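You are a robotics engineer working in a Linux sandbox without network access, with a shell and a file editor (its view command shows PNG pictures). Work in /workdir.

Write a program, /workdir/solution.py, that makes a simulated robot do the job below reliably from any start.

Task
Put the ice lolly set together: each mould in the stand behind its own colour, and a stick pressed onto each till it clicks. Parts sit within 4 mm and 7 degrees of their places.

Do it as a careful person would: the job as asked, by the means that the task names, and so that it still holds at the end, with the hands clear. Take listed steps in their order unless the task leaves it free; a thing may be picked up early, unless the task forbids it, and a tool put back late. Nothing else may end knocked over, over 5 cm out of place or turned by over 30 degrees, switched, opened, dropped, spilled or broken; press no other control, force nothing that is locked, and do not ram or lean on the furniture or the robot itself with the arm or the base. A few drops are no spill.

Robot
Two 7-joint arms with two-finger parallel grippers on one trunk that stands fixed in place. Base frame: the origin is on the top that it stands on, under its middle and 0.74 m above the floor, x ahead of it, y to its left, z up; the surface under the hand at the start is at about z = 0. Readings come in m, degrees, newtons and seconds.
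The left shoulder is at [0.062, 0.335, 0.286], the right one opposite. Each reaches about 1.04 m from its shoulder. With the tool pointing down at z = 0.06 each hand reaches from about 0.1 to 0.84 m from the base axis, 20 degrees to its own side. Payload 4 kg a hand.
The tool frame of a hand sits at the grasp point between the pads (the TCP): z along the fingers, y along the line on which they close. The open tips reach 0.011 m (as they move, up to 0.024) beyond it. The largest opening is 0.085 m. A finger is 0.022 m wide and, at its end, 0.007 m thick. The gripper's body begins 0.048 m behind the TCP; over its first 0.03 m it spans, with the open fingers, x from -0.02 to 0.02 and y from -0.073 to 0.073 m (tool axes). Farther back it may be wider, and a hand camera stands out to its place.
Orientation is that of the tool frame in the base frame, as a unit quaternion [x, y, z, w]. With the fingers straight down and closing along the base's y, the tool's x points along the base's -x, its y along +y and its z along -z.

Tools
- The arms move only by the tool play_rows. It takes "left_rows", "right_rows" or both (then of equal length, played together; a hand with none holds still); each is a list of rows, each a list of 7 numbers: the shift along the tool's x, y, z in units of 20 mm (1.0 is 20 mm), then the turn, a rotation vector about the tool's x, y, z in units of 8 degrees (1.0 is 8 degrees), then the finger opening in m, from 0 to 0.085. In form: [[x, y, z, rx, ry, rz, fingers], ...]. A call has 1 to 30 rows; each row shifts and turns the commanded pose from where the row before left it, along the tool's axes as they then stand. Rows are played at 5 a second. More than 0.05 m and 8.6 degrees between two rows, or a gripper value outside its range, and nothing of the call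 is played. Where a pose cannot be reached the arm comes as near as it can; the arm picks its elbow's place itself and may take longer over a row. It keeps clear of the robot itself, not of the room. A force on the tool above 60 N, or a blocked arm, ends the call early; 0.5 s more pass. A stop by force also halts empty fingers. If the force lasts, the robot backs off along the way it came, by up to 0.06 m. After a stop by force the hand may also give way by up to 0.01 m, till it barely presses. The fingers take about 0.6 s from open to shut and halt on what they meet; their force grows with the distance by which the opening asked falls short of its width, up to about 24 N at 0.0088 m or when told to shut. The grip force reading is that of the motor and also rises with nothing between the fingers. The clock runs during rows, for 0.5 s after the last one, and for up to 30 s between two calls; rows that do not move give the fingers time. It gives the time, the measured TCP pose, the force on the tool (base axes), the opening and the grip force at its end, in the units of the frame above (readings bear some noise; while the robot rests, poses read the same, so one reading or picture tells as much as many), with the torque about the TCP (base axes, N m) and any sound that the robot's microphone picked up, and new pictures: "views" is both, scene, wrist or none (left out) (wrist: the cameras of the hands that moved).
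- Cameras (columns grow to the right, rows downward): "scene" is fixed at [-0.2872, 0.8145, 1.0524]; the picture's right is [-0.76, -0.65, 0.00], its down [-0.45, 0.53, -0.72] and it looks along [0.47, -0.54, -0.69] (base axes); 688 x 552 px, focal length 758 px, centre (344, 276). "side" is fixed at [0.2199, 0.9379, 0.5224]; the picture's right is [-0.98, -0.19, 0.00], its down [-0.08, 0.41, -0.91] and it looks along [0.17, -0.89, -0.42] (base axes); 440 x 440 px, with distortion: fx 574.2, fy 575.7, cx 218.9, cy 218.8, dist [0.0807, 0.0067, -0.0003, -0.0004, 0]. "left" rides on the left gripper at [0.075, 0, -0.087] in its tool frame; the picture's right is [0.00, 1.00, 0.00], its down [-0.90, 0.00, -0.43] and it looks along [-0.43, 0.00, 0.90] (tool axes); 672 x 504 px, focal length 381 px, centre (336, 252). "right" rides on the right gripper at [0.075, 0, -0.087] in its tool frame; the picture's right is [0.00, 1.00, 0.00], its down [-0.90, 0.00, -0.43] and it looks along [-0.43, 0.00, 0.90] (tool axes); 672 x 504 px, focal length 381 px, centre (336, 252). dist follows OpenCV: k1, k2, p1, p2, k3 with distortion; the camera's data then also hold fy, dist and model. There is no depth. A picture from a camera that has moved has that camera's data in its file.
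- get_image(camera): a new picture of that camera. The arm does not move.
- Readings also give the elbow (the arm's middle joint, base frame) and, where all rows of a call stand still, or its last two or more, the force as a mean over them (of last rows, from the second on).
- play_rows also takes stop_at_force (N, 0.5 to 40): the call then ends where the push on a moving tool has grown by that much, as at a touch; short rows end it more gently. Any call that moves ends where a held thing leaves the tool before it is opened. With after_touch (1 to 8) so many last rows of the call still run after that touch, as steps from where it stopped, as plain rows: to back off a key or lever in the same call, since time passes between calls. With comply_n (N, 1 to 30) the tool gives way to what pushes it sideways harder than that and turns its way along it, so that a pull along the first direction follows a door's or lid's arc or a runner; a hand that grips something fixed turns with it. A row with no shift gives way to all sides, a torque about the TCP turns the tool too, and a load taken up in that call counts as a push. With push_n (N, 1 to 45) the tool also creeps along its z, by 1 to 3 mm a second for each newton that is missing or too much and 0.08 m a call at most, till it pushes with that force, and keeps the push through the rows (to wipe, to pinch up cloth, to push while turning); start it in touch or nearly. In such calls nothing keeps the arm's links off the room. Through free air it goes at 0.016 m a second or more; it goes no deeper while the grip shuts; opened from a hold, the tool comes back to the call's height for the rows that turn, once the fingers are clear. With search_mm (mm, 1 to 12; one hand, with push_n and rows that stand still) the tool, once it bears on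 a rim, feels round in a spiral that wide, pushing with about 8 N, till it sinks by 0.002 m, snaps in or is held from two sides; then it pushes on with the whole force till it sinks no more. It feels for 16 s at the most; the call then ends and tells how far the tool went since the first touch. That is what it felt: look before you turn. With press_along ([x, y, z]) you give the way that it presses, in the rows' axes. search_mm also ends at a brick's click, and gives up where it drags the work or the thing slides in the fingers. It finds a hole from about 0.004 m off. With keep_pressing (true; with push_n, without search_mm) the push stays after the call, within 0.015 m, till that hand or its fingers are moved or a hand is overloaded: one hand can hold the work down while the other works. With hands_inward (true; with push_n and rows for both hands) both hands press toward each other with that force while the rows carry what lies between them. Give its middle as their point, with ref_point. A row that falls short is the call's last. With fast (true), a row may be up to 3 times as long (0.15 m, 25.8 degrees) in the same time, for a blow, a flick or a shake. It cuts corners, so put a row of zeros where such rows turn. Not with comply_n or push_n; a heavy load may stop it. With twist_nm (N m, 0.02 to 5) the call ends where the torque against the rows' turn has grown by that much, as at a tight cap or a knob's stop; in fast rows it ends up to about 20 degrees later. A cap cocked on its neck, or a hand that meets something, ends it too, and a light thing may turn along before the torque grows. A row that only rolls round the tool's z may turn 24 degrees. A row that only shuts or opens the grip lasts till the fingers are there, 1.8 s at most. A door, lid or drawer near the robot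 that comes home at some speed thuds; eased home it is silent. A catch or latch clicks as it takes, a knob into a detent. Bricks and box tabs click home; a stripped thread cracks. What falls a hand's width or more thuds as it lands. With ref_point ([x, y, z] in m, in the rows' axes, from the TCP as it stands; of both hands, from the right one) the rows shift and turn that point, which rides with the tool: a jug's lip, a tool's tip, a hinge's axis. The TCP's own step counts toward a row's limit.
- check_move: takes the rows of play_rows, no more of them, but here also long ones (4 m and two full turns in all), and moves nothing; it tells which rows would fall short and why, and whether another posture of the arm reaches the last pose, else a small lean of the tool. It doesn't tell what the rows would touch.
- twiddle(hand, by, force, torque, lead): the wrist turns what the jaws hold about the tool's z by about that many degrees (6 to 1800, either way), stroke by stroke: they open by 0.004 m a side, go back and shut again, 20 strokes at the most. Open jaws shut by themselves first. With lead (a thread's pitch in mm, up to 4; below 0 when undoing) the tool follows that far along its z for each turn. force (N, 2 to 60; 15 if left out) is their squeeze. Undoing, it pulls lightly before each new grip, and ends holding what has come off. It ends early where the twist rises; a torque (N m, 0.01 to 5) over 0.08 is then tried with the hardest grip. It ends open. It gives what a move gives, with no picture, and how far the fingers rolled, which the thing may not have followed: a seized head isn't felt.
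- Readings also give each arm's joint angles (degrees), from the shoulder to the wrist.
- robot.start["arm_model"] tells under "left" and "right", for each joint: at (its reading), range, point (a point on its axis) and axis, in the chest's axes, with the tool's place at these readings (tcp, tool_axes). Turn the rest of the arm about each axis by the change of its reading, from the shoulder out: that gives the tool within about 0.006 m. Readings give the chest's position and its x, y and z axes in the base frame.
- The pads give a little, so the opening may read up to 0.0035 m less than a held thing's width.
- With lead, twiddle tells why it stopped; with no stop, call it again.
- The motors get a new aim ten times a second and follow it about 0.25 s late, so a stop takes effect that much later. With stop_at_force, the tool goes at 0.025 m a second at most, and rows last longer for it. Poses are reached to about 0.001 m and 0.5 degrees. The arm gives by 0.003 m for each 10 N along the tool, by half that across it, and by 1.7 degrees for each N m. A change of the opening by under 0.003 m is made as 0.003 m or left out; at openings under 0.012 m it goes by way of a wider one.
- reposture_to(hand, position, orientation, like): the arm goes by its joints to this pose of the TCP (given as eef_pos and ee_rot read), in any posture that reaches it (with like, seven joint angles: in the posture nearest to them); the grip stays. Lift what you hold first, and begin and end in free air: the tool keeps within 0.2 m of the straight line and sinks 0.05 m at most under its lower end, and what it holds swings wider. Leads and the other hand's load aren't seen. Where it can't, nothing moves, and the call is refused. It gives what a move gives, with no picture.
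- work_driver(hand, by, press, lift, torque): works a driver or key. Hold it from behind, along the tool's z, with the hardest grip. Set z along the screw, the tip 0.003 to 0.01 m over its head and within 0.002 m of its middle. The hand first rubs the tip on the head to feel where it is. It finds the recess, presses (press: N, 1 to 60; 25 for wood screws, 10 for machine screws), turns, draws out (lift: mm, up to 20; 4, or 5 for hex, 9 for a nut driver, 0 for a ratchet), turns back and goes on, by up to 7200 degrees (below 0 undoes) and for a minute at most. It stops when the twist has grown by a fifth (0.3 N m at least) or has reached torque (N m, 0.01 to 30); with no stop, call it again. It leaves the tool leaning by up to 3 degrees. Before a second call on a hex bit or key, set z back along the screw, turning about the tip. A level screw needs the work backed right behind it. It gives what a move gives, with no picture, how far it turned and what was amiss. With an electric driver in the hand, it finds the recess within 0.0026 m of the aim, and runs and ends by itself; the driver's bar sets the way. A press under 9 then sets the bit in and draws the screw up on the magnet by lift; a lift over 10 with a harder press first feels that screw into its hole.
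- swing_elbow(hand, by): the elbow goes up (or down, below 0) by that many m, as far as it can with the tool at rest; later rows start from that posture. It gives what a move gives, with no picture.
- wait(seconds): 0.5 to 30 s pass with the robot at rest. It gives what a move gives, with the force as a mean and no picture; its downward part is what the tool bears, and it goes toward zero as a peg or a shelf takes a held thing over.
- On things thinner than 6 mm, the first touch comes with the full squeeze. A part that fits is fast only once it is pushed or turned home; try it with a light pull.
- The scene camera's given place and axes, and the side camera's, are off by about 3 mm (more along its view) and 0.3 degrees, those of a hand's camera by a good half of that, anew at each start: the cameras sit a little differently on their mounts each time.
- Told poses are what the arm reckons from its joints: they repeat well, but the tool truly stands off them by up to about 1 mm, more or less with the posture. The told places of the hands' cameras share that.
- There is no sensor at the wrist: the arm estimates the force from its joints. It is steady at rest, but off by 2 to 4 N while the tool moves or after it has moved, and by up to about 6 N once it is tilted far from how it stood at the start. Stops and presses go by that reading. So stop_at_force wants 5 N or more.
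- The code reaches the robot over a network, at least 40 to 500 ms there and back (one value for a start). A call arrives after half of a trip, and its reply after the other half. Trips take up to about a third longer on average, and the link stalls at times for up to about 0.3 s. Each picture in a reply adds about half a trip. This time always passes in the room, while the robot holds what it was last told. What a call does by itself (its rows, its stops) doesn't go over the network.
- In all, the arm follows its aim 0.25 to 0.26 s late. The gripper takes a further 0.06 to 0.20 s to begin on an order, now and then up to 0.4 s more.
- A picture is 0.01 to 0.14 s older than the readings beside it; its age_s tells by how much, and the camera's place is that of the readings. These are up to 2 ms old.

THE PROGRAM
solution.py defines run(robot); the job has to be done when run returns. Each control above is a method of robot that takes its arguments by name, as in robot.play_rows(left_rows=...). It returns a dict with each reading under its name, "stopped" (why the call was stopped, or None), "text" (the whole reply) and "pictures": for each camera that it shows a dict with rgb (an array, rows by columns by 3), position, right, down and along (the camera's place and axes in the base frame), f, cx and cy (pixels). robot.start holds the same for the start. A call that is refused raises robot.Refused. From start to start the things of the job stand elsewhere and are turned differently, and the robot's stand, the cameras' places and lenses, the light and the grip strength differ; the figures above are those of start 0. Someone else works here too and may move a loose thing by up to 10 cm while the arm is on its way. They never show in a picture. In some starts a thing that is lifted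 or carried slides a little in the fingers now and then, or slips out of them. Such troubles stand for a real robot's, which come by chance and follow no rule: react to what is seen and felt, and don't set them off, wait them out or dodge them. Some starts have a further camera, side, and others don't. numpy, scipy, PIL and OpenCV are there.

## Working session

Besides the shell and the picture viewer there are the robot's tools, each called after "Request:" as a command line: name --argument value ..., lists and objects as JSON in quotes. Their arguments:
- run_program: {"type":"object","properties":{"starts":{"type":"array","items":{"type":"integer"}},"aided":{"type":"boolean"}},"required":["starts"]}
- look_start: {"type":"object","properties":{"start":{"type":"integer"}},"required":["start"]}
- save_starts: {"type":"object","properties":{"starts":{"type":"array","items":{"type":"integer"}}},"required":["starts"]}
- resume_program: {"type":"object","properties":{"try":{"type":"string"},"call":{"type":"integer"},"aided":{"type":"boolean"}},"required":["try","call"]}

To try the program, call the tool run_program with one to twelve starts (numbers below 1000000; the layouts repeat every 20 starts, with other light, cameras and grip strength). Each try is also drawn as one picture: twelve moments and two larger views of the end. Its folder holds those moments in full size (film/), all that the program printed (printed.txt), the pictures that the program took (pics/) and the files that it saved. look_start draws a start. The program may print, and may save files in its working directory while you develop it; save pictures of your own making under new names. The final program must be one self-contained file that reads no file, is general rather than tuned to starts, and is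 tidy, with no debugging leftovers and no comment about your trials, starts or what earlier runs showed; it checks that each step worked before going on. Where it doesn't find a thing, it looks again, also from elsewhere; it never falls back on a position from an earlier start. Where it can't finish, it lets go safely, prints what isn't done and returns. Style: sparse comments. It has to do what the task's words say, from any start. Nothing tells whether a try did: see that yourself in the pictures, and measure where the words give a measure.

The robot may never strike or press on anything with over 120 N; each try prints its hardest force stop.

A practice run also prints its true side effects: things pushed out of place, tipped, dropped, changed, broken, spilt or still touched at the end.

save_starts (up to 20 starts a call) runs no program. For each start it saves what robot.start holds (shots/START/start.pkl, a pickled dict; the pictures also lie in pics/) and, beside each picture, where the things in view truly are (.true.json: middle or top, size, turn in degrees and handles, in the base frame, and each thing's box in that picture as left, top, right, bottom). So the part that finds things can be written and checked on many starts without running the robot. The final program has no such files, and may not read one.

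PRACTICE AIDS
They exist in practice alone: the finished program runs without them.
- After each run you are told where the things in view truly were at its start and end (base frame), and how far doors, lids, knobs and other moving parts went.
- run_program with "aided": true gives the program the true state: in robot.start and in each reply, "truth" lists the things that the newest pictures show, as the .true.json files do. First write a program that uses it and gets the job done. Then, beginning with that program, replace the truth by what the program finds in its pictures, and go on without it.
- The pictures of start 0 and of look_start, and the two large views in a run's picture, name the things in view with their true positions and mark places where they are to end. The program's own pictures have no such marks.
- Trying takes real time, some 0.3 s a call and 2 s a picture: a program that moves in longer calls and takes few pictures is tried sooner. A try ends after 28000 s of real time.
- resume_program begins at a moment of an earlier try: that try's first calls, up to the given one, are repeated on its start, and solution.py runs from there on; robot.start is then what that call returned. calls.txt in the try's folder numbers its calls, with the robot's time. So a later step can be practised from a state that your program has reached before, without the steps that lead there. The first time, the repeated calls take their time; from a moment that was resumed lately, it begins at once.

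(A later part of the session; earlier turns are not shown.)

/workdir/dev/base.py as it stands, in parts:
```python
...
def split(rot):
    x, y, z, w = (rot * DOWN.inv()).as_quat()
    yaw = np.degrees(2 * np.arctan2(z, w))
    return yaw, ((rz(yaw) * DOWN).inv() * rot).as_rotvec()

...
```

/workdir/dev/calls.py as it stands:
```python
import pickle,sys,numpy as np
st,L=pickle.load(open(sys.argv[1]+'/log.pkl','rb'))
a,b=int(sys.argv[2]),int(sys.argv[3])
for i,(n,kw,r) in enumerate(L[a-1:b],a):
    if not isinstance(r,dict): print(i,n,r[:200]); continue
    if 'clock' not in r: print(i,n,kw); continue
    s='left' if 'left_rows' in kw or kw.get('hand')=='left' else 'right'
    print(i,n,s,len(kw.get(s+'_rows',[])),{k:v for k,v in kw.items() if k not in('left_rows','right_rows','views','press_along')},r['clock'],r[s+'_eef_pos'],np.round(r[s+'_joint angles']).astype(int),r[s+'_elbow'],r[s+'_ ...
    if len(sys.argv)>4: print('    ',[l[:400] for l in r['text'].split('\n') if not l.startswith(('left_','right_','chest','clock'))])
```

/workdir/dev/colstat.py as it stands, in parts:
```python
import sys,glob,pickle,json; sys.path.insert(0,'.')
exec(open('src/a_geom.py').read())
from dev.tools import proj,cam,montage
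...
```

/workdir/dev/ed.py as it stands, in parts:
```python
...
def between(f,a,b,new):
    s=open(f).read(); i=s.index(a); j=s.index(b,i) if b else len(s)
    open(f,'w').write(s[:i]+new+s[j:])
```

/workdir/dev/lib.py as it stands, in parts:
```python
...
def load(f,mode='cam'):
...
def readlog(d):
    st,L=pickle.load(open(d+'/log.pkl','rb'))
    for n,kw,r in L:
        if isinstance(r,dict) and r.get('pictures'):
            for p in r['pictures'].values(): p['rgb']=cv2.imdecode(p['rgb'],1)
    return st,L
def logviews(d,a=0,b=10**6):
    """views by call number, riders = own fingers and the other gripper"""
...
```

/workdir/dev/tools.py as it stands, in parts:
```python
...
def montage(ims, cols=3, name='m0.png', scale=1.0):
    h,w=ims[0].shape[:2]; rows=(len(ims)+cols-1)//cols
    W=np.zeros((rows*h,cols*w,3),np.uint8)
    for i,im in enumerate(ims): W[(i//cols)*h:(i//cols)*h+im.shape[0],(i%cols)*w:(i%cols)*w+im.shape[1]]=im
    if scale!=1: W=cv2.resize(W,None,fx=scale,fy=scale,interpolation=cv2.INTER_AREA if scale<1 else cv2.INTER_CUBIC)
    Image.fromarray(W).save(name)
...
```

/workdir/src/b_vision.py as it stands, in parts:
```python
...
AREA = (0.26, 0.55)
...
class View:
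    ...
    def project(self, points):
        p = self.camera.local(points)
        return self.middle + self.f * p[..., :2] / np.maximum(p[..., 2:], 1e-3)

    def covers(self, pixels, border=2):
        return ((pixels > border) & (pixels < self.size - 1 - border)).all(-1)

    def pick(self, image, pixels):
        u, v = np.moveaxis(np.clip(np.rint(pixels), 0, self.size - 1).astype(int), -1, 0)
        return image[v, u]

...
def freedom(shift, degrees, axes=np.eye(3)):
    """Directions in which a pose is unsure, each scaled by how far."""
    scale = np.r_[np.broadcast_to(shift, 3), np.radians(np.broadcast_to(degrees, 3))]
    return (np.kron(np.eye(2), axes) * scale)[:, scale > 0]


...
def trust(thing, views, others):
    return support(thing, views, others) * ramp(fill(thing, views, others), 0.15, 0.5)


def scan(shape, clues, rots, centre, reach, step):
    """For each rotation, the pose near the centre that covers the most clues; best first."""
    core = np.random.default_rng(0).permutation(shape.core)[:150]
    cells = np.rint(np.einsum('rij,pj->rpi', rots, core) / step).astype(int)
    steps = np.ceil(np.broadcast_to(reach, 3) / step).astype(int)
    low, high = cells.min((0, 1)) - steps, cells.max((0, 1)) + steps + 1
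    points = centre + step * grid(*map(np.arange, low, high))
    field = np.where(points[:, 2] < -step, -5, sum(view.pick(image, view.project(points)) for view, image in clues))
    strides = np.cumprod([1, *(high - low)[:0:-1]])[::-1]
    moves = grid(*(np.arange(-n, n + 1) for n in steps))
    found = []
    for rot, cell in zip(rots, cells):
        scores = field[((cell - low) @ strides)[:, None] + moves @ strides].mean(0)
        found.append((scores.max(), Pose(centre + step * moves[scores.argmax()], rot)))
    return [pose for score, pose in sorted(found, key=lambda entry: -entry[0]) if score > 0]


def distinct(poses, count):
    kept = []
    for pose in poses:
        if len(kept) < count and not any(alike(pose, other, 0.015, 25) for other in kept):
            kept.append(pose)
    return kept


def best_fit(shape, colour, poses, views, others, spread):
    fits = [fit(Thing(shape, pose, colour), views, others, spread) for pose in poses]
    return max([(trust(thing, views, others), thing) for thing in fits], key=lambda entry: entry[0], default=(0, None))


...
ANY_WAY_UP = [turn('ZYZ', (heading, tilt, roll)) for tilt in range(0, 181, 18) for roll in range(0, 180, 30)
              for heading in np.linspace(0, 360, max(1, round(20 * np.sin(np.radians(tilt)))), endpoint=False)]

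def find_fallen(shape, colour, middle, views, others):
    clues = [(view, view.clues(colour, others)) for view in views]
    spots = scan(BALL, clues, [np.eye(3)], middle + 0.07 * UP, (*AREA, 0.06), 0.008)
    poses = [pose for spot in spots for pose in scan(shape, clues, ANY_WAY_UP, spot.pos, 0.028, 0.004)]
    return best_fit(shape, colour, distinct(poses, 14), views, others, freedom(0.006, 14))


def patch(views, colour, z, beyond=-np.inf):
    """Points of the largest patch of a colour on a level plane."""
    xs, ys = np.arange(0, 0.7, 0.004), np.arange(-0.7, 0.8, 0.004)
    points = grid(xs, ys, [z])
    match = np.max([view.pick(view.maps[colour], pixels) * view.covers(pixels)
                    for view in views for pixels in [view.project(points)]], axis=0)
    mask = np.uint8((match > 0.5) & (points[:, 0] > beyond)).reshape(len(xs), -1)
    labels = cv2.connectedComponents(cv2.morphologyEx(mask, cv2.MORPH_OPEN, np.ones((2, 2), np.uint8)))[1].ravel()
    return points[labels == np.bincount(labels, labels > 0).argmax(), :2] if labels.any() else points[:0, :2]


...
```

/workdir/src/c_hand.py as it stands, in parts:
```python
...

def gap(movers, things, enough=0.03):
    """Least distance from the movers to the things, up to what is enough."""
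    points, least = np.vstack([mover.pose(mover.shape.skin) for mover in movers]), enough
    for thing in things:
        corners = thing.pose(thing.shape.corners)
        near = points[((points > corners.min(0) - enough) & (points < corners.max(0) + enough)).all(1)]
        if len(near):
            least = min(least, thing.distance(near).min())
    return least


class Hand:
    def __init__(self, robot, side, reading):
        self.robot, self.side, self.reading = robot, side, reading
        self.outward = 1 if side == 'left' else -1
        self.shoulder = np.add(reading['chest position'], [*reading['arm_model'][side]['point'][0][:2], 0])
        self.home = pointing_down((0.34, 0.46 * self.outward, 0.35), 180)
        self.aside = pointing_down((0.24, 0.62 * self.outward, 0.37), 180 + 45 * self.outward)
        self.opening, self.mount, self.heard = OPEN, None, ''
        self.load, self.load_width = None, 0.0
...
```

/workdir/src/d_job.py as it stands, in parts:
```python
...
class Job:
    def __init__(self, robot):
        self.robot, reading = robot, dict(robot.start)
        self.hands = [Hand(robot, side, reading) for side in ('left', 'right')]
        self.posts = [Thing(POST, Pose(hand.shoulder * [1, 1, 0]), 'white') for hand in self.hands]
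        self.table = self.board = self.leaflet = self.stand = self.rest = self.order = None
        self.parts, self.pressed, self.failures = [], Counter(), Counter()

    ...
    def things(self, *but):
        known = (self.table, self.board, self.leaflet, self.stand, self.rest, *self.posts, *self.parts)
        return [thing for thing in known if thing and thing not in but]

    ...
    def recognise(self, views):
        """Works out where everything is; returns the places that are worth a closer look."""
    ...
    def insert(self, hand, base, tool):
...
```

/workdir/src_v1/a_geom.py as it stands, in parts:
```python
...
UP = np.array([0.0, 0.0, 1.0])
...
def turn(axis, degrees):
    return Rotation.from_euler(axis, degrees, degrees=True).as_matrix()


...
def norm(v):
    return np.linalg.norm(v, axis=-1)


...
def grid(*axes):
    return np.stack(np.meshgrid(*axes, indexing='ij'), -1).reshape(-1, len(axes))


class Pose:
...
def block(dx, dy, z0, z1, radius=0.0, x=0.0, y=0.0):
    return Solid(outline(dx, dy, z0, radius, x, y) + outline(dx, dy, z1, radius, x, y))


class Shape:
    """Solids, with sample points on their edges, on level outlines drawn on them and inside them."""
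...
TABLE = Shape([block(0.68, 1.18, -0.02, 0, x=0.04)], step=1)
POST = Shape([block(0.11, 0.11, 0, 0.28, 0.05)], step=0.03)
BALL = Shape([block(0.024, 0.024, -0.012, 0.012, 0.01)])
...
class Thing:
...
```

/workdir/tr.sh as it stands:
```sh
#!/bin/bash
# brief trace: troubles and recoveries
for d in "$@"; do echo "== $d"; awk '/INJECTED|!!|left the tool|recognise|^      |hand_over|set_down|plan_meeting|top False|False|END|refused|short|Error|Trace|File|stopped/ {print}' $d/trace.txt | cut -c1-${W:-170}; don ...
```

Request:
run_program --starts '[102,103,105,106,107,108]' --aided true

```text
start 102: the program ran to its end; ended at 501 s after 196 calls; force stops 0; side effects: none; picture: runs/010_start102/film.png
truly, at the start (base frame, m): lolly stand middle [0.305, 0.083, 0.031], turned 17.0 degrees; red lolly mould middle [0.345, 0.36, 0.052], turned -90.0 degrees; yellow lolly mould middle [0.253, 0.243, 0.052], turned -24.0 degrees; green lolly mould middle [0.23, 0.35, 0.052], turned -90.0 degrees; purple lolly mould middle [0.35, 0.26, 0.052], turned -90.0 degrees; lolly stick middle [0.22, -0.21, 0.063], turned 0.0 degrees; lolly stick middle [0.267, -0.21, 0.063], turned 0.0 degrees; lolly stick middle [0.313, -0.21, 0.063], turned 0.0 degrees; lolly stick middle [0.36, -0.21, 0.063], turned 0.0 degrees; lolly set leaflet middle [0.538, 0.25, 0.133], turned -90.0 degrees; stick rest middle [0.29, -0.21, 0.039], turned -90.0 degrees; teal prep board middle [0.29, 0.05, 0.004], turned -90.0 degrees
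truly, at the end (base frame, m): lolly stand middle [0.305, 0.083, 0.031], turned 17.0 degrees; red lolly mould middle [0.337, 0.037, 0.024], turned -84.0 degrees; yellow lolly mould middle [0.279, 0.076, 0.057], turned 17.0 degrees; green lolly mould middle [0.331, 0.092, 0.057], turned -163.0 degrees; purple lolly mould middle [0.383, 0.108, 0.057], turned -163.0 degrees; lolly stick middle [0.221, -0.21, 0.063], turned 0.0 degrees; lolly stick middle [0.331, 0.092, 0.092], turned 17.0 degrees; lolly stick middle [0.279, 0.076, 0.092], turned 17.0 degrees; lolly stick middle [0.383, 0.108, 0.092], turned 17.0 degrees; lolly set leaflet middle [0.538, 0.25, 0.133], turned -90.0 degrees; stick rest middle [0.291, -0.21, 0.039], turned -90.0 degrees
Looking again: a part slipped out of the fingers.
Looking again: a part slipped out of the fingers.
Looking again: a part slipped out of the fingers.
Not done: the red mould is not in the stand; no stick is pressed onto the red mould.

start 103: the program ran to its end; ended at 848 s after 301 calls; force stops 0; side effects: none; picture: runs/010_start103/film.png
truly, at the start (base frame, m): lolly stand middle [0.348, 0.036, 0.031], turned 108.0 degrees; red lolly mould middle [0.391, 0.31, 0.052], turned -91.0 degrees; yellow lolly mould middle [0.299, 0.234, 0.052], turned -173.0 degrees; green lolly mould middle [0.276, 0.301, 0.052], turned -91.0 degrees; purple lolly mould middle [0.395, 0.21, 0.052], turned -91.0 degrees; lolly stick middle [0.261, -0.259, 0.063], turned -1.0 degrees; lolly stick middle [0.307, -0.259, 0.063], turned -1.0 degrees; lolly stick middle [0.354, -0.26, 0.063], turned -1.0 degrees; lolly stick middle [0.401, -0.26, 0.063], turned -1.0 degrees; lolly set leaflet middle [0.595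, 0.205, 0.133], turned -91.0 degrees; stick rest middle [0.331, -0.26, 0.039], turned -91.0 degrees; teal prep board middle [0.333, 0.0, 0.004], turned -91.0 degrees
truly, at the end (base frame, m): lolly stand middle [0.347, 0.037, 0.031], turned 108.0 degrees; red lolly mould middle [0.373, -0.04, 0.057], turned 108.0 degrees; yellow lolly mould middle [0.356, 0.011, 0.057], turned -72.0 degrees; green lolly mould middle [0.339, 0.063, 0.057], turned -72.0 degrees; purple lolly mould middle [0.322, 0.114, 0.057], turned 108.0 degrees; lolly stick middle [0.322, 0.114, 0.092], turned 108.0 degrees; lolly stick middle [0.356, 0.011, 0.092], turned -72.0 degrees; lolly stick middle [0.373, -0.04, 0.092], turned -71.0 degrees; lolly stick middle [0.339, 0.063, 0.092], turned -73.0 degrees; stick rest middle [0.333, -0.26, 0.039], turned -91.0 degrees; lolly set leaflet middle [0.595, 0.205, 0.133], turned -91.0 degrees
Looking again: a part slipped out of the fingers.
Looking again: a part slipped out of the fingers.
Looking again: a part slipped out of the fingers.
Looking again: a part slipped out of the fingers.
The set is put together.

start 105: the program ran to its end; ended at 622 s after 236 calls; force stops 0; side effects: none; picture: runs/010_start105/film.png
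truly, at the start (base frame, m): lolly stand middle [0.282, 0.147, 0.031], turned 2.0 degrees; red lolly mould middle [0.345, 0.41, 0.052], turned -90.0 degrees; yellow lolly mould middle [0.244, 0.334, 0.052], turned -123.0 degrees; green lolly mould middle [0.23, 0.4, 0.052], turned -90.0 degrees; purple lolly mould middle [0.35, 0.31, 0.052], turned -90.0 degrees; lolly stick middle [0.22, -0.16, 0.063], turned 0.0 degrees; lolly stick middle [0.267, -0.16, 0.063], turned 0.0 degrees; lolly stick middle [0.313, -0.16, 0.063], turned 0.0 degrees; lolly stick middle [0.36, -0.16, 0.063], turned 0.0 degrees; lolly set leaflet middle [0.554, 0.278, 0.133], turned -91.0 degrees; teal prep board middle [0.29, 0.1, 0.004], turned -90.0 degrees; stick rest middle [0.29, -0.16, 0.039], turned -90.0 degrees
truly, at the end (base frame, m): lolly stand middle [0.282, 0.147, 0.031], turned 3.0 degrees; red lolly mould middle [0.202, 0.144, 0.057], turned -178.0 degrees; yellow lolly mould middle [0.255, 0.147, 0.057], turned -177.0 degrees; green lolly mould middle [0.309, 0.149, 0.057], turned -177.0 degrees; purple lolly mould middle [0.364, 0.152, 0.057], turned 3.0 degrees; lolly stick middle [0.255, 0.147, 0.092], turned 3.0 degrees; lolly stick middle [0.215, 0.093, 0.055], turned 2.0 degrees; lolly stick middle [0.202, 0.144, 0.092], turned 3.0 degrees; lolly stick middle [0.309, 0.149, 0.092], turned 3.0 degrees; lolly set leaflet middle [0.554, 0.278, 0.133], turned -91.0 degrees; stick rest middle [0.289, -0.16, 0.039], turned -90.0 degrees
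Looking again: a part slipped out of the fingers.
Looking again: a part slipped out of the fingers.
Looking again: a part slipped out of the fingers.
Not done: no stick is pressed onto the purple mould.

start 106: the program ran to its end; ended at 655 s after 254 calls; force stops 0; side effects: none; picture: runs/010_start106/film.png
truly, at the start (base frame, m): lolly stand middle [0.314, 0.044, 0.031], turned -5.0 degrees; red lolly mould middle [0.362, 0.312, 0.052], turned -88.0 degrees; yellow lolly mould middle [0.256, 0.198, 0.052], turned -88.0 degrees; green lolly mould middle [0.247, 0.298, 0.052], turned -88.0 degrees; purple lolly mould middle [0.356, 0.209, 0.052], turned -111.0 degrees; lolly stick middle [0.259, -0.262, 0.063], turned 2.0 degrees; lolly stick middle [0.305, -0.26, 0.063], turned 2.0 degrees; lolly stick middle [0.352, -0.259, 0.063], turned 2.0 degrees; lolly stick middle [0.399, -0.257, 0.063], turned 2.0 degrees; lolly set leaflet middle [0.595, 0.123, 0.133], turned -88.0 degrees; teal prep board middle [0.319, 0.0, 0.004], turned -88.0 degrees; stick rest middle [0.329, -0.259, 0.039], turned -88.0 degrees
truly, at the end (base frame, m): lolly stand middle [0.314, 0.046, 0.031], turned -5.0 degrees; red lolly mould middle [0.233, 0.052, 0.057], turned 175.0 degrees; yellow lolly mould middle [0.287, 0.048, 0.057], turned 176.0 degrees; green lolly mould middle [0.341, 0.044, 0.057], turned 175.0 degrees; purple lolly mould middle [0.395, 0.039, 0.057], turned 175.0 degrees; lolly stick middle [0.341, 0.044, 0.092], turned -6.0 degrees; lolly stick middle [0.233, 0.052, 0.092], turned -5.0 degrees; lolly stick middle [0.287, 0.048, 0.093], turned -5.0 degrees; lolly stick middle [0.395, 0.039, 0.092], turned -4.0 degrees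; stick rest middle [0.329, -0.259, 0.039], turned -88.0 degrees
Looking again: a part slipped out of the fingers.
Looking again: a part slipped out of the fingers.
Looking again: a part slipped out of the fingers.
The set is put together.

start 107: the program ran to its end; ended at 751 s after 289 calls; force stops 0; side effects: none; picture: runs/010_start107/film.png
truly, at the start (base frame, m): lolly stand middle [0.323, 0.004, 0.031], turned -88.0 degrees; red lolly mould middle [0.369, 0.316, 0.052], turned -88.0 degrees; yellow lolly mould middle [0.262, 0.203, 0.052], turned -88.0 degrees; green lolly mould middle [0.254, 0.303, 0.052], turned -88.0 degrees; purple lolly mould middle [0.377, 0.216, 0.052], turned -88.0 degrees; lolly stick middle [0.26, -0.257, 0.063], turned 2.0 degrees; lolly stick middle [0.307, -0.256, 0.063], turned 2.0 degrees; lolly stick middle [0.354, -0.255, 0.063], turned 2.0 degrees; lolly stick middle [0.4, -0.253, 0.063], turned 2.0 degrees; lolly set leaflet middle [0.593, 0.131, 0.133], turned -90.0 degrees; teal prep board middle [0.323, 0.004, 0.004], turned -88.0 degrees; stick rest middle [0.33, -0.255, 0.039], turned -88.0 degrees
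truly, at the end (base frame, m): lolly stand middle [0.322, 0.005, 0.031], turned -88.0 degrees; red lolly mould middle [0.32, 0.087, 0.057], turned -88.0 degrees; yellow lolly mould middle [0.321, 0.033, 0.057], turned -88.0 degrees; green lolly mould middle [0.324, -0.021, 0.057], turned -88.0 degrees; purple lolly mould middle [0.325, -0.075, 0.057], turned 92.0 degrees; lolly stick middle [0.324, -0.021, 0.092], turned -88.0 degrees; lolly stick middle [0.32, 0.087, 0.092], turned -88.0 degrees; lolly stick middle [0.321, 0.033, 0.092], turned -89.0 degrees; lolly stick middle [0.325, -0.075, 0.092], turned -88.0 degrees; stick rest middle [0.331, -0.255, 0.039], turned -88.0 degrees
Looking again: a part slipped out of the fingers.
Looking again: a part slipped out of the fingers.
Looking again: a part slipped out of the fingers.
Looking again: a part slipped out of the fingers.
Looking again: the fingers met something on their way.
The set is put together.

start 108: the program ran to its end; ended at 529 s after 217 calls; force stops 0; side effects: none; picture: runs/010_start108/film.png
truly, at the start (base frame, m): lolly stand middle [0.335, 0.076, 0.031], turned -175.0 degrees; red lolly mould middle [0.395, 0.36, 0.052], turned -90.0 degrees; yellow lolly mould middle [0.285, 0.25, 0.052], turned -90.0 degrees; green lolly mould middle [0.299, 0.343, 0.052], turned 129.0 degrees; purple lolly mould middle [0.381, 0.277, 0.052], turned 34.0 degrees; lolly stick middle [0.27, -0.21, 0.063], turned 0.0 degrees; lolly stick middle [0.317, -0.21, 0.063], turned 0.0 degrees; lolly stick middle [0.363, -0.21, 0.063], turned 0.0 degrees; lolly stick middle [0.41, -0.21, 0.063], turned 0.0 degrees; lolly set leaflet middle [0.598, 0.264, 0.133], turned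 -89.0 degrees; stick rest middle [0.34, -0.21, 0.039], turned -90.0 degrees; teal prep board middle [0.34, 0.05, 0.004], turned -90.0 degrees
truly, at the end (base frame, m): lolly stand middle [0.335, 0.076, 0.031], turned -175.0 degrees; red lolly mould middle [0.416, 0.083, 0.057], turned -175.0 degrees; yellow lolly mould middle [0.363, 0.078, 0.057], turned 5.0 degrees; green lolly mould middle [0.309, 0.075, 0.057], turned 5.0 degrees; purple lolly mould middle [0.254, 0.07, 0.057], turned 5.0 degrees; lolly stick middle [0.309, 0.075, 0.092], turned 5.0 degrees; lolly stick middle [0.416, 0.083, 0.092], turned 4.0 degrees; lolly stick middle [0.363, 0.078, 0.092], turned 5.0 degrees; lolly stick middle [0.254, 0.07, 0.092], turned 5.0 degrees; stick rest middle [0.341, -0.21, 0.039], turned -90.0 degrees; lolly set leaflet middle [0.598, 0.264, 0.133], turned -89.0 degrees
Looking again: a part slipped out of the fingers.
Looking again: a part slipped out of the fingers.
Looking again: a part slipped out of the fingers.
The set is put together.
```

```bash
cd /workdir; W=150 ./tr.sh runs/010_start102 runs/010_start105 runs/010_start107 | grep -v "'snap'" | cut -c1-150
```

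```text
== runs/010_start102
  [10] recognise 4.3s views 4 spots 0 order rygp [0.49, 0.49, 0.57, 0.57, 0.5, 0.51, 0.5, 0.52, 0.0, 0.1, 0.12, 0.15, 0.0, 0.0, 0.0, 0.0, 0.55, 0.46, 
   INJECTED DROP
   [17] play_rows the held thing left the tool {}
  !! [17] go Trouble('a part slipped out of the fingers')
  [27] recognise 4.5s views 4 spots 0 order rygp [0.49, 0.49, 0.56, 0.61, 0.47, 0.49, 0.5, 0.53, 0.0, 0.1, 0.13, 0.15, 0.0, 0.0, 0.0, 0.0, 0.57, 0.38,
   INJECTED DROP
   [76] play_rows the held thing left the tool {}
  !! [76] go Trouble('a part slipped out of the fingers')
  [85] recognise 4.2s views 4 spots 1 order rygp [0.4, 0.48, 0.57, 0.63, 0.48, 0.51, 0.51, 0.55, 0.0, 0.0, 0.04, 0.03, 0.0, 0.15, 0.52]
      red (0.3894,0.3066,0.0188) yaw 127 tilt 89 err [ 1.4 -1.4 -2.2] tilt 88 parts 8
  [91] recognise 6.2s views 7 spots 1 order rygp [0.37, 0.44, 0.57, 0.62, 0.48, 0.51, 0.51, 0.55, 0.0, 0.0, 0.02, 0.01, 0.0, 0.07, 0.56]
      red (0.3888,0.3074,0.0198) yaw -22 tilt 89 err [ 0.8 -0.6 -1.2] tilt 88 parts 8
202s [91] pick red left w 0.039 cost 2.6 top False lean 15 open 0.061
  [98] plan_meeting 1.3s (0.3500,-0.0800,0.2000) yaw 90 tilt 152
231s [98] hand_over left
  [109] hand_over 0.5s [-12  -1  13  99   0  82  25] [  4  22  19 134 -68  71 -30]
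   INJECTED DROP
   [110] play_rows the held thing left the tool {}
  !! [110] go Trouble('a part slipped out of the fingers')
  [119] recognise 4.7s views 4 spots 1 order rygp [0.32, 0.39, 0.57, 0.62, 0.49, 0.5, 0.51, 0.55, 0.0, 0.0, 0.04, 0.01, 0.0, 0.13, 0.59]
      red (0.3378,0.0365,0.0273) yaw 38 tilt 87 err [ 1.8 -0.5  3.3] tilt 87 parts 8
  [126] recognise 7.3s views 7 spots 1 order rygp [0.34, 0.46, 0.44, 0.46, 0.46, 0.49, 0.51, 0.55, 0.03, 0.0, 0.0, 0.0, 0.0, 0.07, 0.52]
      red (0.3367,0.0359,0.0246) yaw 33 tilt 88 err [ 0.7 -1.1  0.6] tilt 87 parts 8
  [126] plan_pick 1.9s red False
  [126] plan_pick 1.8s red False
  [142] plan_pick 2.0s red False
  [142] plan_pick 1.9s red False
  [158] plan_pick 2.1s red False
  [158] plan_pick 2.1s red False
  [174] plan_pick 2.3s red False
  [174] plan_pick 2.3s red False
  [184] recognise 4.6s views 4 spots 1 order rygp [0.34, 0.45, 0.58, 0.6, 0.0, 0.0, 0.0, 0.55, 0.0, 0.49, 0.53, 0.5, 0.0, 0.15, 0.64]
      red (0.3383,0.0369,0.0275) yaw 39 tilt 87 err [ 1.3 -0.1  3.5] tilt 87 parts 8
  [191] recognise 7.0s views 7 spots 1 order rygp [0.33, 0.46, 0.44, 0.45, 0.0, 0.0, 0.0, 0.55, 0.03, 0.44, 0.47, 0.41, 0.0, 0.08, 0.53]
      red (0.3371,0.0365,0.0253) yaw 35 tilt 88 err [ 0.1 -0.5  1.3] tilt 87 parts 8
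  [191] plan_pick 2.1s red False
  [191] plan_pick 2.2s red False
END ['the red mould is not in the stand', 'no stick is pressed onto the red mould'] 501.1 cpu 76
== runs/010_start105
  [11] recognise 4.5s views 4 spots 0 order rygp [0.52, 0.52, 0.6, 0.6, 0.48, 0.49, 0.49, 0.45, 0.0, 0.11, 0.07, 0.13, 0.0, 0.0, 0.0, 0.0, 0.52, 0.44,
   INJECTED DROP
   [19] play_rows the held thing left the tool {}
  !! [19] go Trouble('a part slipped out of the fingers')
  [28] recognise 6.7s views 4 spots 1 order rygp [0.5, 0.5, 0.58, 0.63, 0.49, 0.49, 0.49, 0.48, 0.0, 0.1, 0.08, 0.14, 0.0, 0.0, 0.0, 0.0, 0.55, 0.44, 
      purple (0.3047,0.0619,0.0225) yaw 12 tilt 89 err [-1.3  0.9  1.5] tilt 88 parts 8
  [35] recognise 10.3s views 7 spots 1 order rygp [0.52, 0.52, 0.49, 0.51, 0.48, 0.48, 0.46, 0.47, 0.01, 0.06, 0.13, 0.16, 0.0, 0.0, 0.0, 0.0, 0.55, 0
      purple (0.3062,0.0607,0.0206) yaw 2 tilt 89 err [ 0.2 -0.3 -0.4] tilt 88 parts 8
106s [35] pick purple right w 0.039 cost 2.6 top False lean 3 open 0.061
  [43] plan_meeting 2.7s (0.3500,0.1200,0.2000) yaw -90 tilt 150
141s [43] hand_over right
  [54] hand_over 0.4s [-41   0 -16  98   0  81  25] [-15  27   8 130 -59  73  66]
   INJECTED DROP
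   [67] play_rows the held thing left the tool {}
  !! [67] go Trouble('a part slipped out of the fingers')
  [76] recognise 3.3s views 4 spots 0 order rygp [0.49, 0.51, 0.57, 0.62, 0.5, 0.5, 0.49, 0.48, 0.0, 0.0, 0.08, 0.05, 0.0, 0.46, 0.0, 0.54, 0.62] part
   INJECTED DROP
   [114] play_rows the held thing left the tool {}
  !! [114] go Trouble('a part slipped out of the fingers')
  [124] recognise 3.6s views 4 spots 1 order rygp [0.36, 0.45, 0.63, 0.66, 0.49, 0.5, 0.0, 0.49, 0.0, 0.0, 0.0, 0.03, 0.23] parts 7
  !! [127] go Trouble('the left hand did not get where it was sent')
  !! [128] go Trouble('the left hand did not get where it was sent')
  !! [130] go Trouble('the left hand did not get where it was sent')
  [130] recognise 3.9s views 4 spots 1 order rygp [0.36, 0.45, 0.63, 0.66, 0.49, 0.5, 0.0, 0.49, 0.0, 0.0, 0.0, 0.03, 0.23] parts 7
  [151] recognise 9.2s views 12 spots 1 order rygp [0.37, 0.45, 0.55, 0.59, 0.48, 0.48, 0.0, 0.5, 0.0, 0.0, 0.0, 0.01, 0.15] parts 7
  [206] recognise 3.9s views 4 spots 1 order rygp [0.36, 0.45, 0.69, 0.69, 0.0, 0.0, 0.0, 0.0, 0.46, 0.49, 0.49, 0.04, 0.23] parts 7
  !! [209] go Trouble('the left hand did not get where it was sent')
  !! [210] go Trouble('the left hand did not get where it was sent')
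  !! [212] go Trouble('the left hand did not get where it was sent')
  [212] recognise 3.9s views 4 spots 1 order rygp [0.36, 0.45, 0.69, 0.69, 0.0, 0.0, 0.0, 0.0, 0.46, 0.49, 0.49, 0.04, 0.23] parts 7
  [231] recognise 9.1s views 12 spots 1 order rygp [0.36, 0.44, 0.6, 0.6, 0.0, 0.0, 0.0, 0.0, 0.47, 0.48, 0.47, 0.01, 0.15] parts 7
END ['no stick is pressed onto the purple mould'] 621.6 cpu 73
== runs/010_start107
  [10] recognise 4.0s views 4 spots 0 order rygp [0.58, 0.58, 0.56, 0.56, 0.56, 0.57, 0.55, 0.54, 0.06, 0.08, 0.06, 0.06, 0.0, 0.0, 0.0, 0.0, 0.59, 0.
   [17] play_rows stopped in row 8 (left hand): the held thing left the tool; the comman {}
  !! [17] go Trouble('a part slipped out of the fingers')
  [26] recognise 6.6s views 4 spots 1 order rygp [0.6, 0.6, 0.59, 0.66, 0.55, 0.57, 0.58, 0.57, 0.07, 0.07, 0.09, 0.06, 0.0, 0.0, 0.0, 0.0, 0.59, 0.14
      yellow (0.2443,0.1019,0.0195) yaw -86 tilt 89 err [-1.7 -0.1 -1.5] tilt 88 parts 8
  [34] recognise 9.7s views 7 spots 1 order rygp [0.58, 0.58, 0.59, 0.66, 0.55, 0.57, 0.58, 0.57, 0.08, 0.13, 0.14, 0.03, 0.0, 0.0, 0.0, 0.0, 0.59, 0.
      yellow (0.2454,0.1018,0.0213) yaw -84 tilt 89 err [-0.6 -0.2  0.3] tilt 88 parts 8
95s [34] pick yellow right w 0.039 cost 2.6 top False lean 3 open 0.061
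  [42] plan_meeting 3.2s (0.3500,-0.0800,0.2000) yaw 136 tilt 132
130s [42] hand_over right
   INJECTED DROP
   [43] play_rows the held thing left the tool {}
  !! [43] go Trouble('a part slipped out of the fingers')
  [53] recognise 6.2s views 4 spots 1 order rygp [0.56, 0.56, 0.58, 0.64, 0.54, 0.56, 0.58, 0.57, 0.04, 0.06, 0.08, 0.06, 0.0, 0.0, 0.0, 0.0, 0.59, 0.
      yellow (0.2112,0.0855,0.0338) yaw -127 tilt 125 err [-4.8  1.5  5.8] tilt 88 parts 8
  [61] recognise 8.7s views 7 spots 1 order rygp [0.55, 0.55, 0.59, 0.65, 0.54, 0.56, 0.58, 0.57, 0.04, 0.11, 0.13, 0.05, 0.0, 0.0, 0.0, 0.0, 0.55, 0.
      yellow (0.2156,0.0844,0.0291) yaw -3 tilt 88 err [-0.4  0.4  1.1] tilt 88 parts 8
189s [61] pick yellow right w 0.024 cost 2.0 top False lean 2 open 0.046
  [69] plan_meeting 3.2s (0.3500,-0.0800,0.2000) yaw 120 tilt 125
222s [69] hand_over right
  [80] hand_over 0.4s [-41   0 -16  98   0  82  25] [ 27  12 -28 114   6  30   1]
   INJECTED DROP
   [93] play_rows the held thing left the tool {}
  !! [93] go Trouble('a part slipped out of the fingers')
  [102] recognise 4.0s views 4 spots 0 order rygp [0.52, 0.56, 0.58, 0.65, 0.55, 0.57, 0.58, 0.58, 0.03, 0.0, 0.06, 0.06, 0.0, 0.0, 0.0, 0.59, 0.5, 0.
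   INJECTED DROP
   [109] play_rows the held thing left the tool {}
  !! [109] go Trouble('a part slipped out of the fingers')
  [118] recognise 5.3s views 4 spots 1 order rygp [0.47, 0.51, 0.57, 0.64, 0.53, 0.56, 0.58, 0.56, 0.04, 0.0, 0.0, 0.0, 0.0, 0.07, 0.03, 0.61, 0.57, 0
      purple (0.3111,-0.0608,0.0656) yaw -119 tilt 88 err [-0.9  0.2 -1.4] tilt 88 parts 8
  [127] recognise 8.5s views 7 spots 1 order rygp [0.42, 0.53, 0.49, 0.54, 0.49, 0.49, 0.46, 0.5, 0.01, 0.0, 0.02, 0.0, 0.0, 0.06, 0.03, 0.6, 0.57, 0.
      purple (0.3075,-0.0577,0.0610) yaw -18 tilt 88 err [-4.5  3.3 -6. ] tilt 88 parts 8
377s [127] pick purple right w 0.027 cost 5.6 top False lean 10 open 0.049
  !! [133] close_on Trouble('the fingers met something on their way')
  [144] recognise 5.8s views 4 spots 1 order rygp [0.48, 0.58, 0.55, 0.61, 0.56, 0.57, 0.56, 0.53, 0.04, 0.0, 0.01, 0.0, 0.0, 0.06, 0.03, 0.6, 0.53, 0
      purple (0.3107,-0.0605,0.0654) yaw 38 tilt 89 err [-1.3  0.5 -1.6] tilt 88 parts 8
  [154] recognise 8.7s views 7 spots 1 order rygp [0.42, 0.53, 0.48, 0.52, 0.5, 0.54, 0.45, 0.48, 0.01, 0.0, 0.02, 0.0, 0.0, 0.06, 0.03, 0.59, 0.53, 0
      purple (0.3120,-0.0606,0.0669) yaw 64 tilt 88 err [ 0.   0.4 -0.1] tilt 88 parts 8
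472s [154] pick purple right w 0.039 cost 2.6 top False lean 3 open 0.061
  [161] plan_meeting 2.8s (0.3500,-0.0800,0.2000) yaw 136 tilt 132
502s [161] hand_over right
  [172] hand_over 0.5s [-63   1 -38  98   0  81  25] [ 21  27   1 110 -58  61  13]
  [285] recognise 2.3s views 4 spots 0 order rygp [0.42, 0.57, 0.64, 0.64, 0.0, 0.0, 0.02, 0.0, 0.54, 0.51, 0.52, 0.52] parts 8
END [] 750.9 cpu 94
```

```bash
cd /workdir && python dev/calls.py runs/010_start105 124 131 t | cut -c1-330; cat > /tmp/t10.py <<'EOF'
exec(open('dev/lib.py').read())
V=logviews('runs/010_start105',115,151); print(list(V))
for t in list(V.values())[2].truth:
    if 'stick' in t['name']: print(t)
P=np.array([0.215,0.093,0.055])
ims=[]
for k,v in V.items():
    u=v.project(P)
    if v.covers(u,20):
        im=cv2.getRectSubPix(v.rgb,(140,140),tuple(map(float,u))).astype(np.uint8); ims.append(cv2.resize(im,None,fx=2.2,fy=2.2,interpolation=cv2.INTER_CUBIC))
V=logviews('runs/010_start102',110,126)
P=np.array([0.337,0.037,0.024])
for k,v in V.items():
    u=v.project(P)
    if v.covers(u,20):
        im=cv2.getRectSubPix(v.rgb,(140,140),tuple(map(float,u))).astype(np.uint8); ims.append(cv2.resize(im,None,fx=2.2,fy=2.2,interpolation=cv2.INTER_CUBIC))
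montage(ims,5)
EOF
python /tmp/t10.py
```

```text
124 get_image {'camera': 'right'}
125 play_rows right 18 {} 338.6 [0.3413, -0.4607, 0.3501] [-13   0  12  99   0  81  25] [0.057, -0.3351, 0.707] [0.3, 0.8, 0.4] 0.0851 
     ["right joints allow a turn about the tool's z of: [200.0, -150.0]"]
126 play_rows left 30 {} 345.3 [-0.0012, 0.0577, 0.3465] [ 81  -4 -20 103  -1  81 114] [0.0611, 0.361, 0.705] [-1.1, -1.7, 0.1] 0.0851 
     ["left hand out of reach, approached as far as the arm can: row 30 (row 30: the arm would meet the robot's body; short by 0.021 m and 0.0 degrees)", "left joints allow a turn about the tool's z of: [0.0, -50.0]"]
127 play_rows left 6 {} 346.2 [-0.0011, 0.0579, 0.3466] [ 81  -4 -20 103  -1  81 114] [0.0611, 0.361, 0.705] [-1.1, -1.7, 0.1] 0.0851 
     ["left hand out of reach, approached as far as the arm can: row 1 (row 1: the arm would meet the robot's body; short by 0.024 m and 0.0 degrees)", "left joints allow a turn about the tool's z of: [0.0, -50.0]"]
128 play_rows left 25 {} 348.3 [0.0086, 0.0357, 0.3461] [ 78  -1 -21 100   0  81  79] [0.0639, 0.3399, 0.706] [-0.8, 0.0, 0.3] 0.0851 
     ["left hand out of reach, approached as far as the arm can: row 7 (row 7: the arm would meet the robot's body; short by 0.002 m and 3.0 degrees)", "left joints allow a turn about the tool's z of: [40.0, 0.0]"]
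129 play_rows left 30 {} 349.6 [0.0086, 0.0359, 0.3461] [ 78  -1 -21 100   0  81  79] [0.0641, 0.3409, 0.706] [-0.4, -0.2, 0.5] 0.0851 
     ["left hand out of reach, approached as far as the arm can: row 3 (row 3: the arm would meet the robot's body; short by 0.003 m and 8.0 degrees)", "left joints allow a turn about the tool's z of: [40.0, 0.0]"]
130 play_rows left 5 {} 350.9 [0.009, 0.0365, 0.2896] [ 78   1 -22 109   0  70  78] [0.0669, 0.325, 0.707] [-1.2, 0.4, 0.0] 0.0851 
     ["left hand out of reach, approached as far as the arm can: row 3 (row 3: the arm would meet the robot's body; short by 0.011 m and 0.0 degrees)", "left joints allow a turn about the tool's z of: [0.0, 0.0]"]
131 play_rows left 30 {} 361.5 [0.2452, 0.3724, 0.359] [ 12 -19  16 111   5  87 -37] [-0.0701, 0.364, 0.6849] [-1.5, -0.7, -0.8] 0.0851 
     ["left joints allow a turn about the tool's z of: [290.0, -240.0]"]
[117, 119, 121, 124, 133, 135, 138, 141, 143, 147, 149, 151]
{'name': 'lolly stick', 'centre': [0.219, -0.16, 0.063], 'size': [0.035, 0.05, 0.098], 'yaw': 0.0, 'tilt': 0, 'foot_top_z': [0.014, 0.112]}
{'name': 'lolly stick', 'centre': [0.216, 0.093, 0.055], 'size': [0.035, 0.05, 0.098], 'yaw': 4.0, 'tilt': 20, 'foot_top_z': [0.0, 0.11]}
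{'name': 'lolly stick', 'centre': [0.313, -0.16, 0.063], 'size': [0.035, 0.05, 0.098], 'yaw': 0.0, 'tilt': 0, 'foot_top_z': [0.014, 0.112]}
{'name': 'lolly stick', 'centre': [0.359, -0.16, 0.063], 'size': [0.035, 0.05, 0.098], 'yaw': 0.0, 'tilt': 0, 'foot_top_z': [0.014, 0.112]}
{'name': 'stick rest', 'centre': [0.289, -0.16, 0.039], 'size': [0.12, 0.19, 0.062], 'yaw': -90.0, 'tilt': 0, 'foot_top_z': [0.008, 0.07]}
```

View /workdir/m0.png

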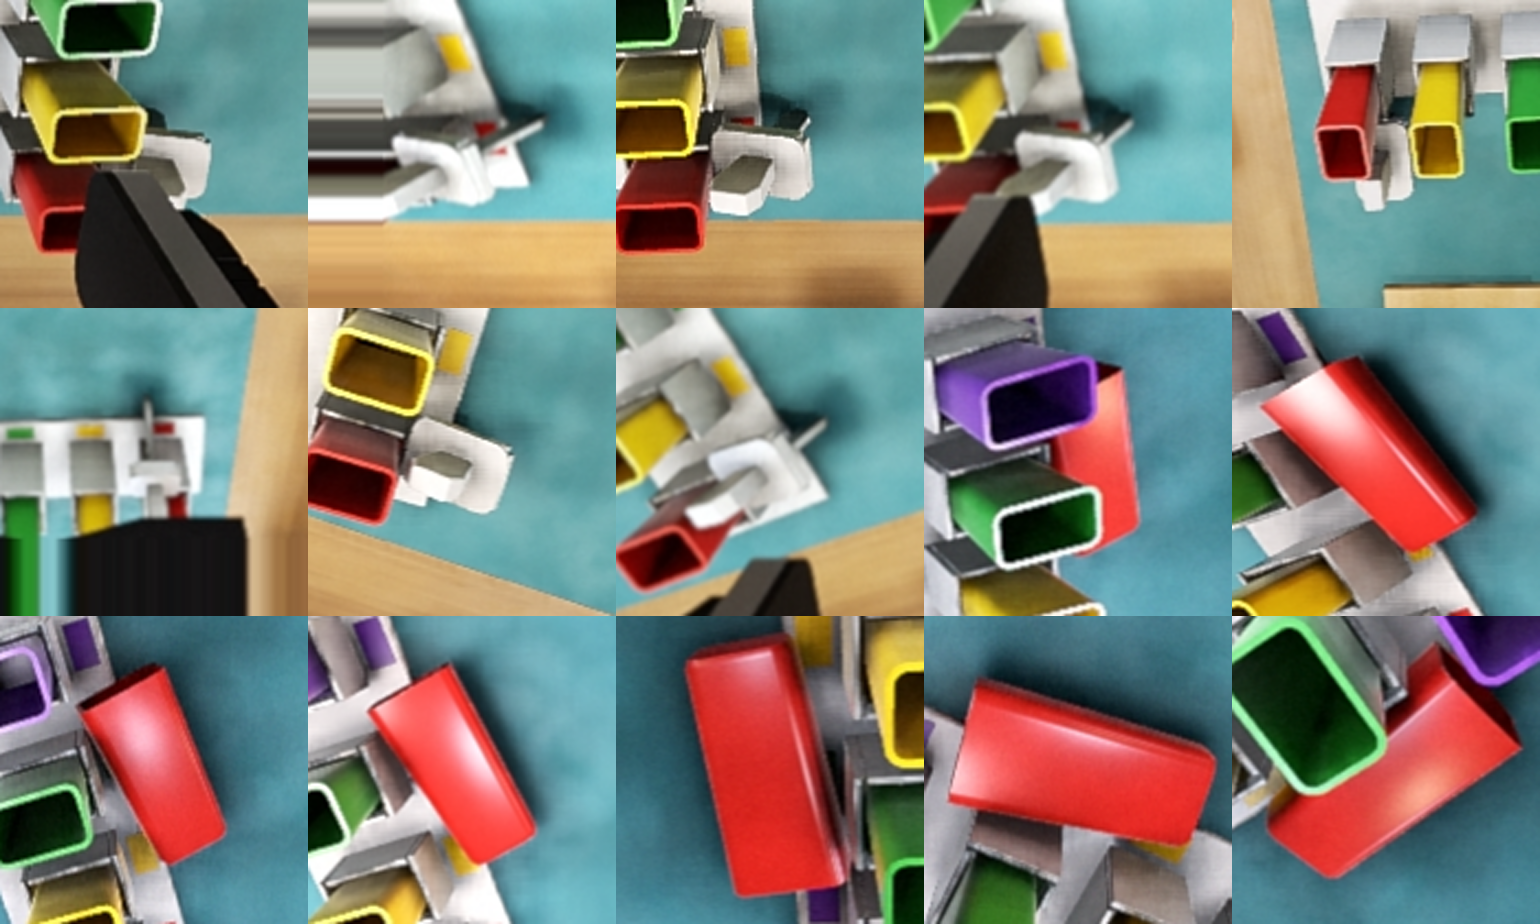

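```bash
cd /workdir && cat > /tmp/e3.py <<'EOF'
import sys; sys.path.insert(0,'.')
from dev.ed import sub, between
G='src/a_geom.py'; V='src/b_vision.py'; J='src/d_job.py'; H='src/c_hand.py'
s=open(H).read(); i=s.index('def gap('); j=s.index('class Hand:'); g=s[i:j].rstrip()+'\n'
open(H,'w').write(s[:i]+s[j:]); open(G,'a').write('\n\n'+g)
sub(G,("POST = Shape([block(0.11, 0.11, 0, 0.28, 0.05)], step=0.03)","POST = Shape([block(0.11, 0.11, 0, 0.5, 0.05)], step=0.03)"))
sub(J,("self.posts = [Thing(POST, Pose(hand.shoulder * [1, 1, 0]), 'white') for hand in self.hands]",
"self.posts = [Thing(POST, Pose(at * [1, 1, 0]), 'white') for at in (UP, *(hand.shoulder for hand in self.hands))]"))
between(V,"def scan(","def distinct(",'''def scan(shape, clues, rots, centre, reach, step, count=1):
    """For each rotation, the poses near the centre that cover the most clues; best first."""
    core = np.random.default_rng(0).permutation(shape.core)[:150]
    cells = np.rint(np.einsum('rij,pj->rpi', rots, core) / step).astype(int)
    steps = np.ceil(np.broadcast_to(reach, 3) / step).astype(int)
    low, high = cells.min((0, 1)) - steps, cells.max((0, 1)) + steps + 1
    points = centre + step * grid(*map(np.arange, low, high))
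    field = np.where(points[:, 2] < -step, -5, sum(view.pick(image, view.project(points)) for view, image in clues))
    strides = np.cumprod([1, *(high - low)[:0:-1]])[::-1]
    moves = grid(*(np.arange(-n, n + 1) for n in steps))
    found = []
    for rot, cell in zip(rots, cells):
        scores = field[((cell - low) @ strides)[:, None] + moves @ strides].mean(0)
        for left in range(count)[::-1]:
            best = moves[scores.argmax()]
            found.append((scores.max(), Pose(centre + step * best, rot)))
            if left:
                scores[step * norm(moves - best) < 0.055] = 0
    return [pose for score, pose in sorted(found, key=lambda entry: -entry[0]) if score > 0]


''')
between(V,"def find_fallen(","def patch(",'''LOOK_ALIKES = [Pose(rot=turn('XZ', (flip, roll))) for flip in (0, 180) for roll in (0, 90)]


def find_fallen(shape, colour, middle, views, others):
    clues = [(view, view.clues(colour, others)) for view in views]
    best = 0, None
    for spot in scan(BALL, clues, [np.eye(3)], middle + 0.07 * UP, (*AREA, 0.06), 0.008, count=3):
        poses = distinct(scan(shape, clues, ANY_WAY_UP, spot.pos, 0.028, 0.004), 14)
        for _ in range(2):
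            found = best_fit(shape, colour, poses, views, others, freedom(0.006, 14))
            best = max(best, found, key=lambda entry: entry[0])
            poses = [found[1].pose @ other for other in LOOK_ALIKES] if found[1] else []
        if best[0] > 0.4:
            break
    return best


''')
EOF
python /tmp/e3.py && cat > dev/surveys.py <<'EOF'
# replays every recognise call of some runs that had a fallen part, and compares with the truth
exec(open('dev/lib.py').read())
import re
def truths(V):
    T={}
    for v in V:
        for t in v.truth:
            if 'mould' in t['name'] or t['name']=='lolly stick': T[(t['name'],*np.round(t['centre'],2))]=t
    return list(T.values())
def surveys(d):
    calls=[(int(a),int(b)) for a,b in re.findall(r'\[(\d+)\] recognise \S+ views (\d+)',open(d+'/trace.txt').read())]
    A=logviews(d); return [(n,[A[i] for i in A if i<=n][-k:]) for n,k in calls]
def job_for(d):
    class R: start=pickle.load(open(d+'/log.pkl','rb'))[0]
    return Job(R)
if __name__=='__main__':
  for d in sys.argv[1:]:
    j=job_for(d); print(d)
    for n,V in surveys(d):
        T=truths(V); t0=time.time()
        j.recognise(V); out=[]
        for t in T:
            col=t['name'].split()[0].replace('lolly','white')
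            ps=[p for p in j.parts if p.colour==col]
            p=min(ps,key=lambda p:norm(p.pose.pos-t['centre']),default=None)
            e=norm(p.pose.pos-t['centre'])*1e3 if p else 999
            if t['tilt']>4 or e>3: out.append(f"{col} t{t['tilt']}: "+(f"{e:.1f}mm t{p.pose.tilt:.0f} s{trust(p,V,j.things(p)):.2f} g{gap([p],j.things(p))*1e3:.0f}" if e<40 else 'MISSED'))
        for p in j.parts:
            if min(norm(p.pose.pos-t['centre']) for t in T)>0.04: out.append(f'FALSE {p.colour} {p.pose.pos}')
        if out: print(f'  [{n}] {len(V)}v {time.time()-t0:.0f}s',' | '.join(out),flush=True)
EOF
(python dev/surveys.py runs/010_start105 runs/010_start107 runs/010_start102 > /tmp/s1.txt 2>&1 &  python dev/surveys.py runs/010_start103 runs/010_start106 runs/010_start108 > /tmp/s2.txt 2>&1; wait); cat /tmp/s1.txt /tmp/s2.txt
```

```text
runs/010_start105
  [28] 4v 7s purple t88: 2.1mm t89 s0.49 g-0
  [35] 7v 12s purple t88: 0.5mm t89 s0.54 g-2
  [124] 4v 9s white t20: 2.4mm t19 s0.39 g1
  [130] 4v 10s white t20: 2.4mm t19 s0.39 g1
  [151] 12v 11s white t20: 1.9mm t20 s0.43 g1
  [206] 4v 5s white t21: 2.4mm t19 s0.41 g-1 | white t0: 6.5mm t0 s0.49 g-16
  [212] 4v 6s white t21: 2.4mm t19 s0.41 g-1 | white t0: 6.5mm t0 s0.49 g-16
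  [231] 12v 12s white t21: 1.5mm t20 s0.42 g0
runs/010_start107
  [26] 4v 6s yellow t88: 2.2mm t89 s0.66 g-2
  [34] 7v 11s yellow t88: 0.7mm t89 s0.66 g-1
  [53] 4v 7s yellow t88: 7.5mm t125 s0.41 g-10
  [61] 7v 11s yellow t88: 1.2mm t88 s0.59 g1
  [118] 4v 7s purple t88: 0.9mm t89 s0.54 g-5
  [127] 7v 11s purple t88: 0.5mm t88 s0.60 g0
  [144] 4v 7s purple t88: 2.1mm t89 s0.53 g-6
  [154] 7v 8s purple t88: 0.3mm t88 s0.58 g0
runs/010_start102
  [27] 4v 4s white t0: 3.3mm t0 s0.49 g-7 | white t0: 3.1mm t0 s0.47 g-7
  [85] 4v 4s red t88: 3.0mm t89 s0.52 g-4
  [91] 7v 7s red t88: 1.6mm t89 s0.56 g-3
  [119] 4v 6s red t87: 3.9mm t87 s0.59 g1
  [126] 7v 8s red t87: 1.5mm t88 s0.52 g-0
  [184] 4v 6s red t87: 3.7mm t87 s0.64 g1 | white t0: 3.0mm t0 s0.53 g-13 | white t0: 3.1mm t0 s0.50 g-13
  [191] 7v 10s red t87: 1.4mm t88 s0.53 g0bash:  3378 Killed                     python dev/surveys.py runs/010_start103 runs/010_start106 runs/010_start108 > /tmp/s2.txt 2>&1
```

```bash
cd /workdir && free -m; cat > /tmp/t11.py <<'EOF'
exec(open('dev/surveys.py').read().split("if __name__")[0])
d='runs/010_start105'
j=job_for(d)
V=list(logviews(d,197,206).values())
j.recognise(V)
for p in [j.stand]+j.parts: print(p.colour,p.pose.pos,round(p.pose.yaw),round(p.pose.tilt))
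for t in truths(V): print(t['name'],t['centre'],t['tilt'])
EOF
python /tmp/t11.py
python - <<'EOF'
import sys; sys.path.insert(0,'/workdir')
from dev.ed import sub
sub('/workdir/dev/surveys.py',("""    A=logviews(d); return [(n,[A[i] for i in A if i<=n][-k:]) for n,k in calls]""",
"""    st,L=pickle.load(open(d+'/log.pkl','rb')); I=[i for i,e in enumerate(L,1) if e[0]=='get_image']; del L
    for n,k in calls: yield n,list(logviews(d,[i for i in I if i<=n][-k],n).values())"""))
EOF
```

```text
               total        used        free      shared  buff/cache   available
Mem:            3984         345        3647          13         210        3639
Swap:              0           0           0
white [0.2814 0.1481 0.008 ] 3 0
white [0.1979 0.1456 0.0873] 3 0
white [0.2547 0.147  0.0919] 3 0
white [0.3084 0.1495 0.0922] 3 0
red [0.1999 0.1443 0.057 ] 3 0
yellow [0.2542 0.1468 0.057 ] 3 0
green [0.3086 0.1493 0.057 ] 3 0
purple [0.3636 0.1522 0.057 ] 3 0
white [0.213  0.0943 0.0545] 2 19
red lolly mould [0.202, 0.144, 0.057] 0
yellow lolly mould [0.255, 0.147, 0.057] 0
green lolly mould [0.309, 0.149, 0.057] 0
purple lolly mould [0.364, 0.152, 0.057] 0
lolly stick [0.255, 0.147, 0.092] 0
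lolly stick [0.215, 0.093, 0.055] 21
lolly stick [0.202, 0.144, 0.092] 0
lolly stick [0.309, 0.149, 0.092] 0
```

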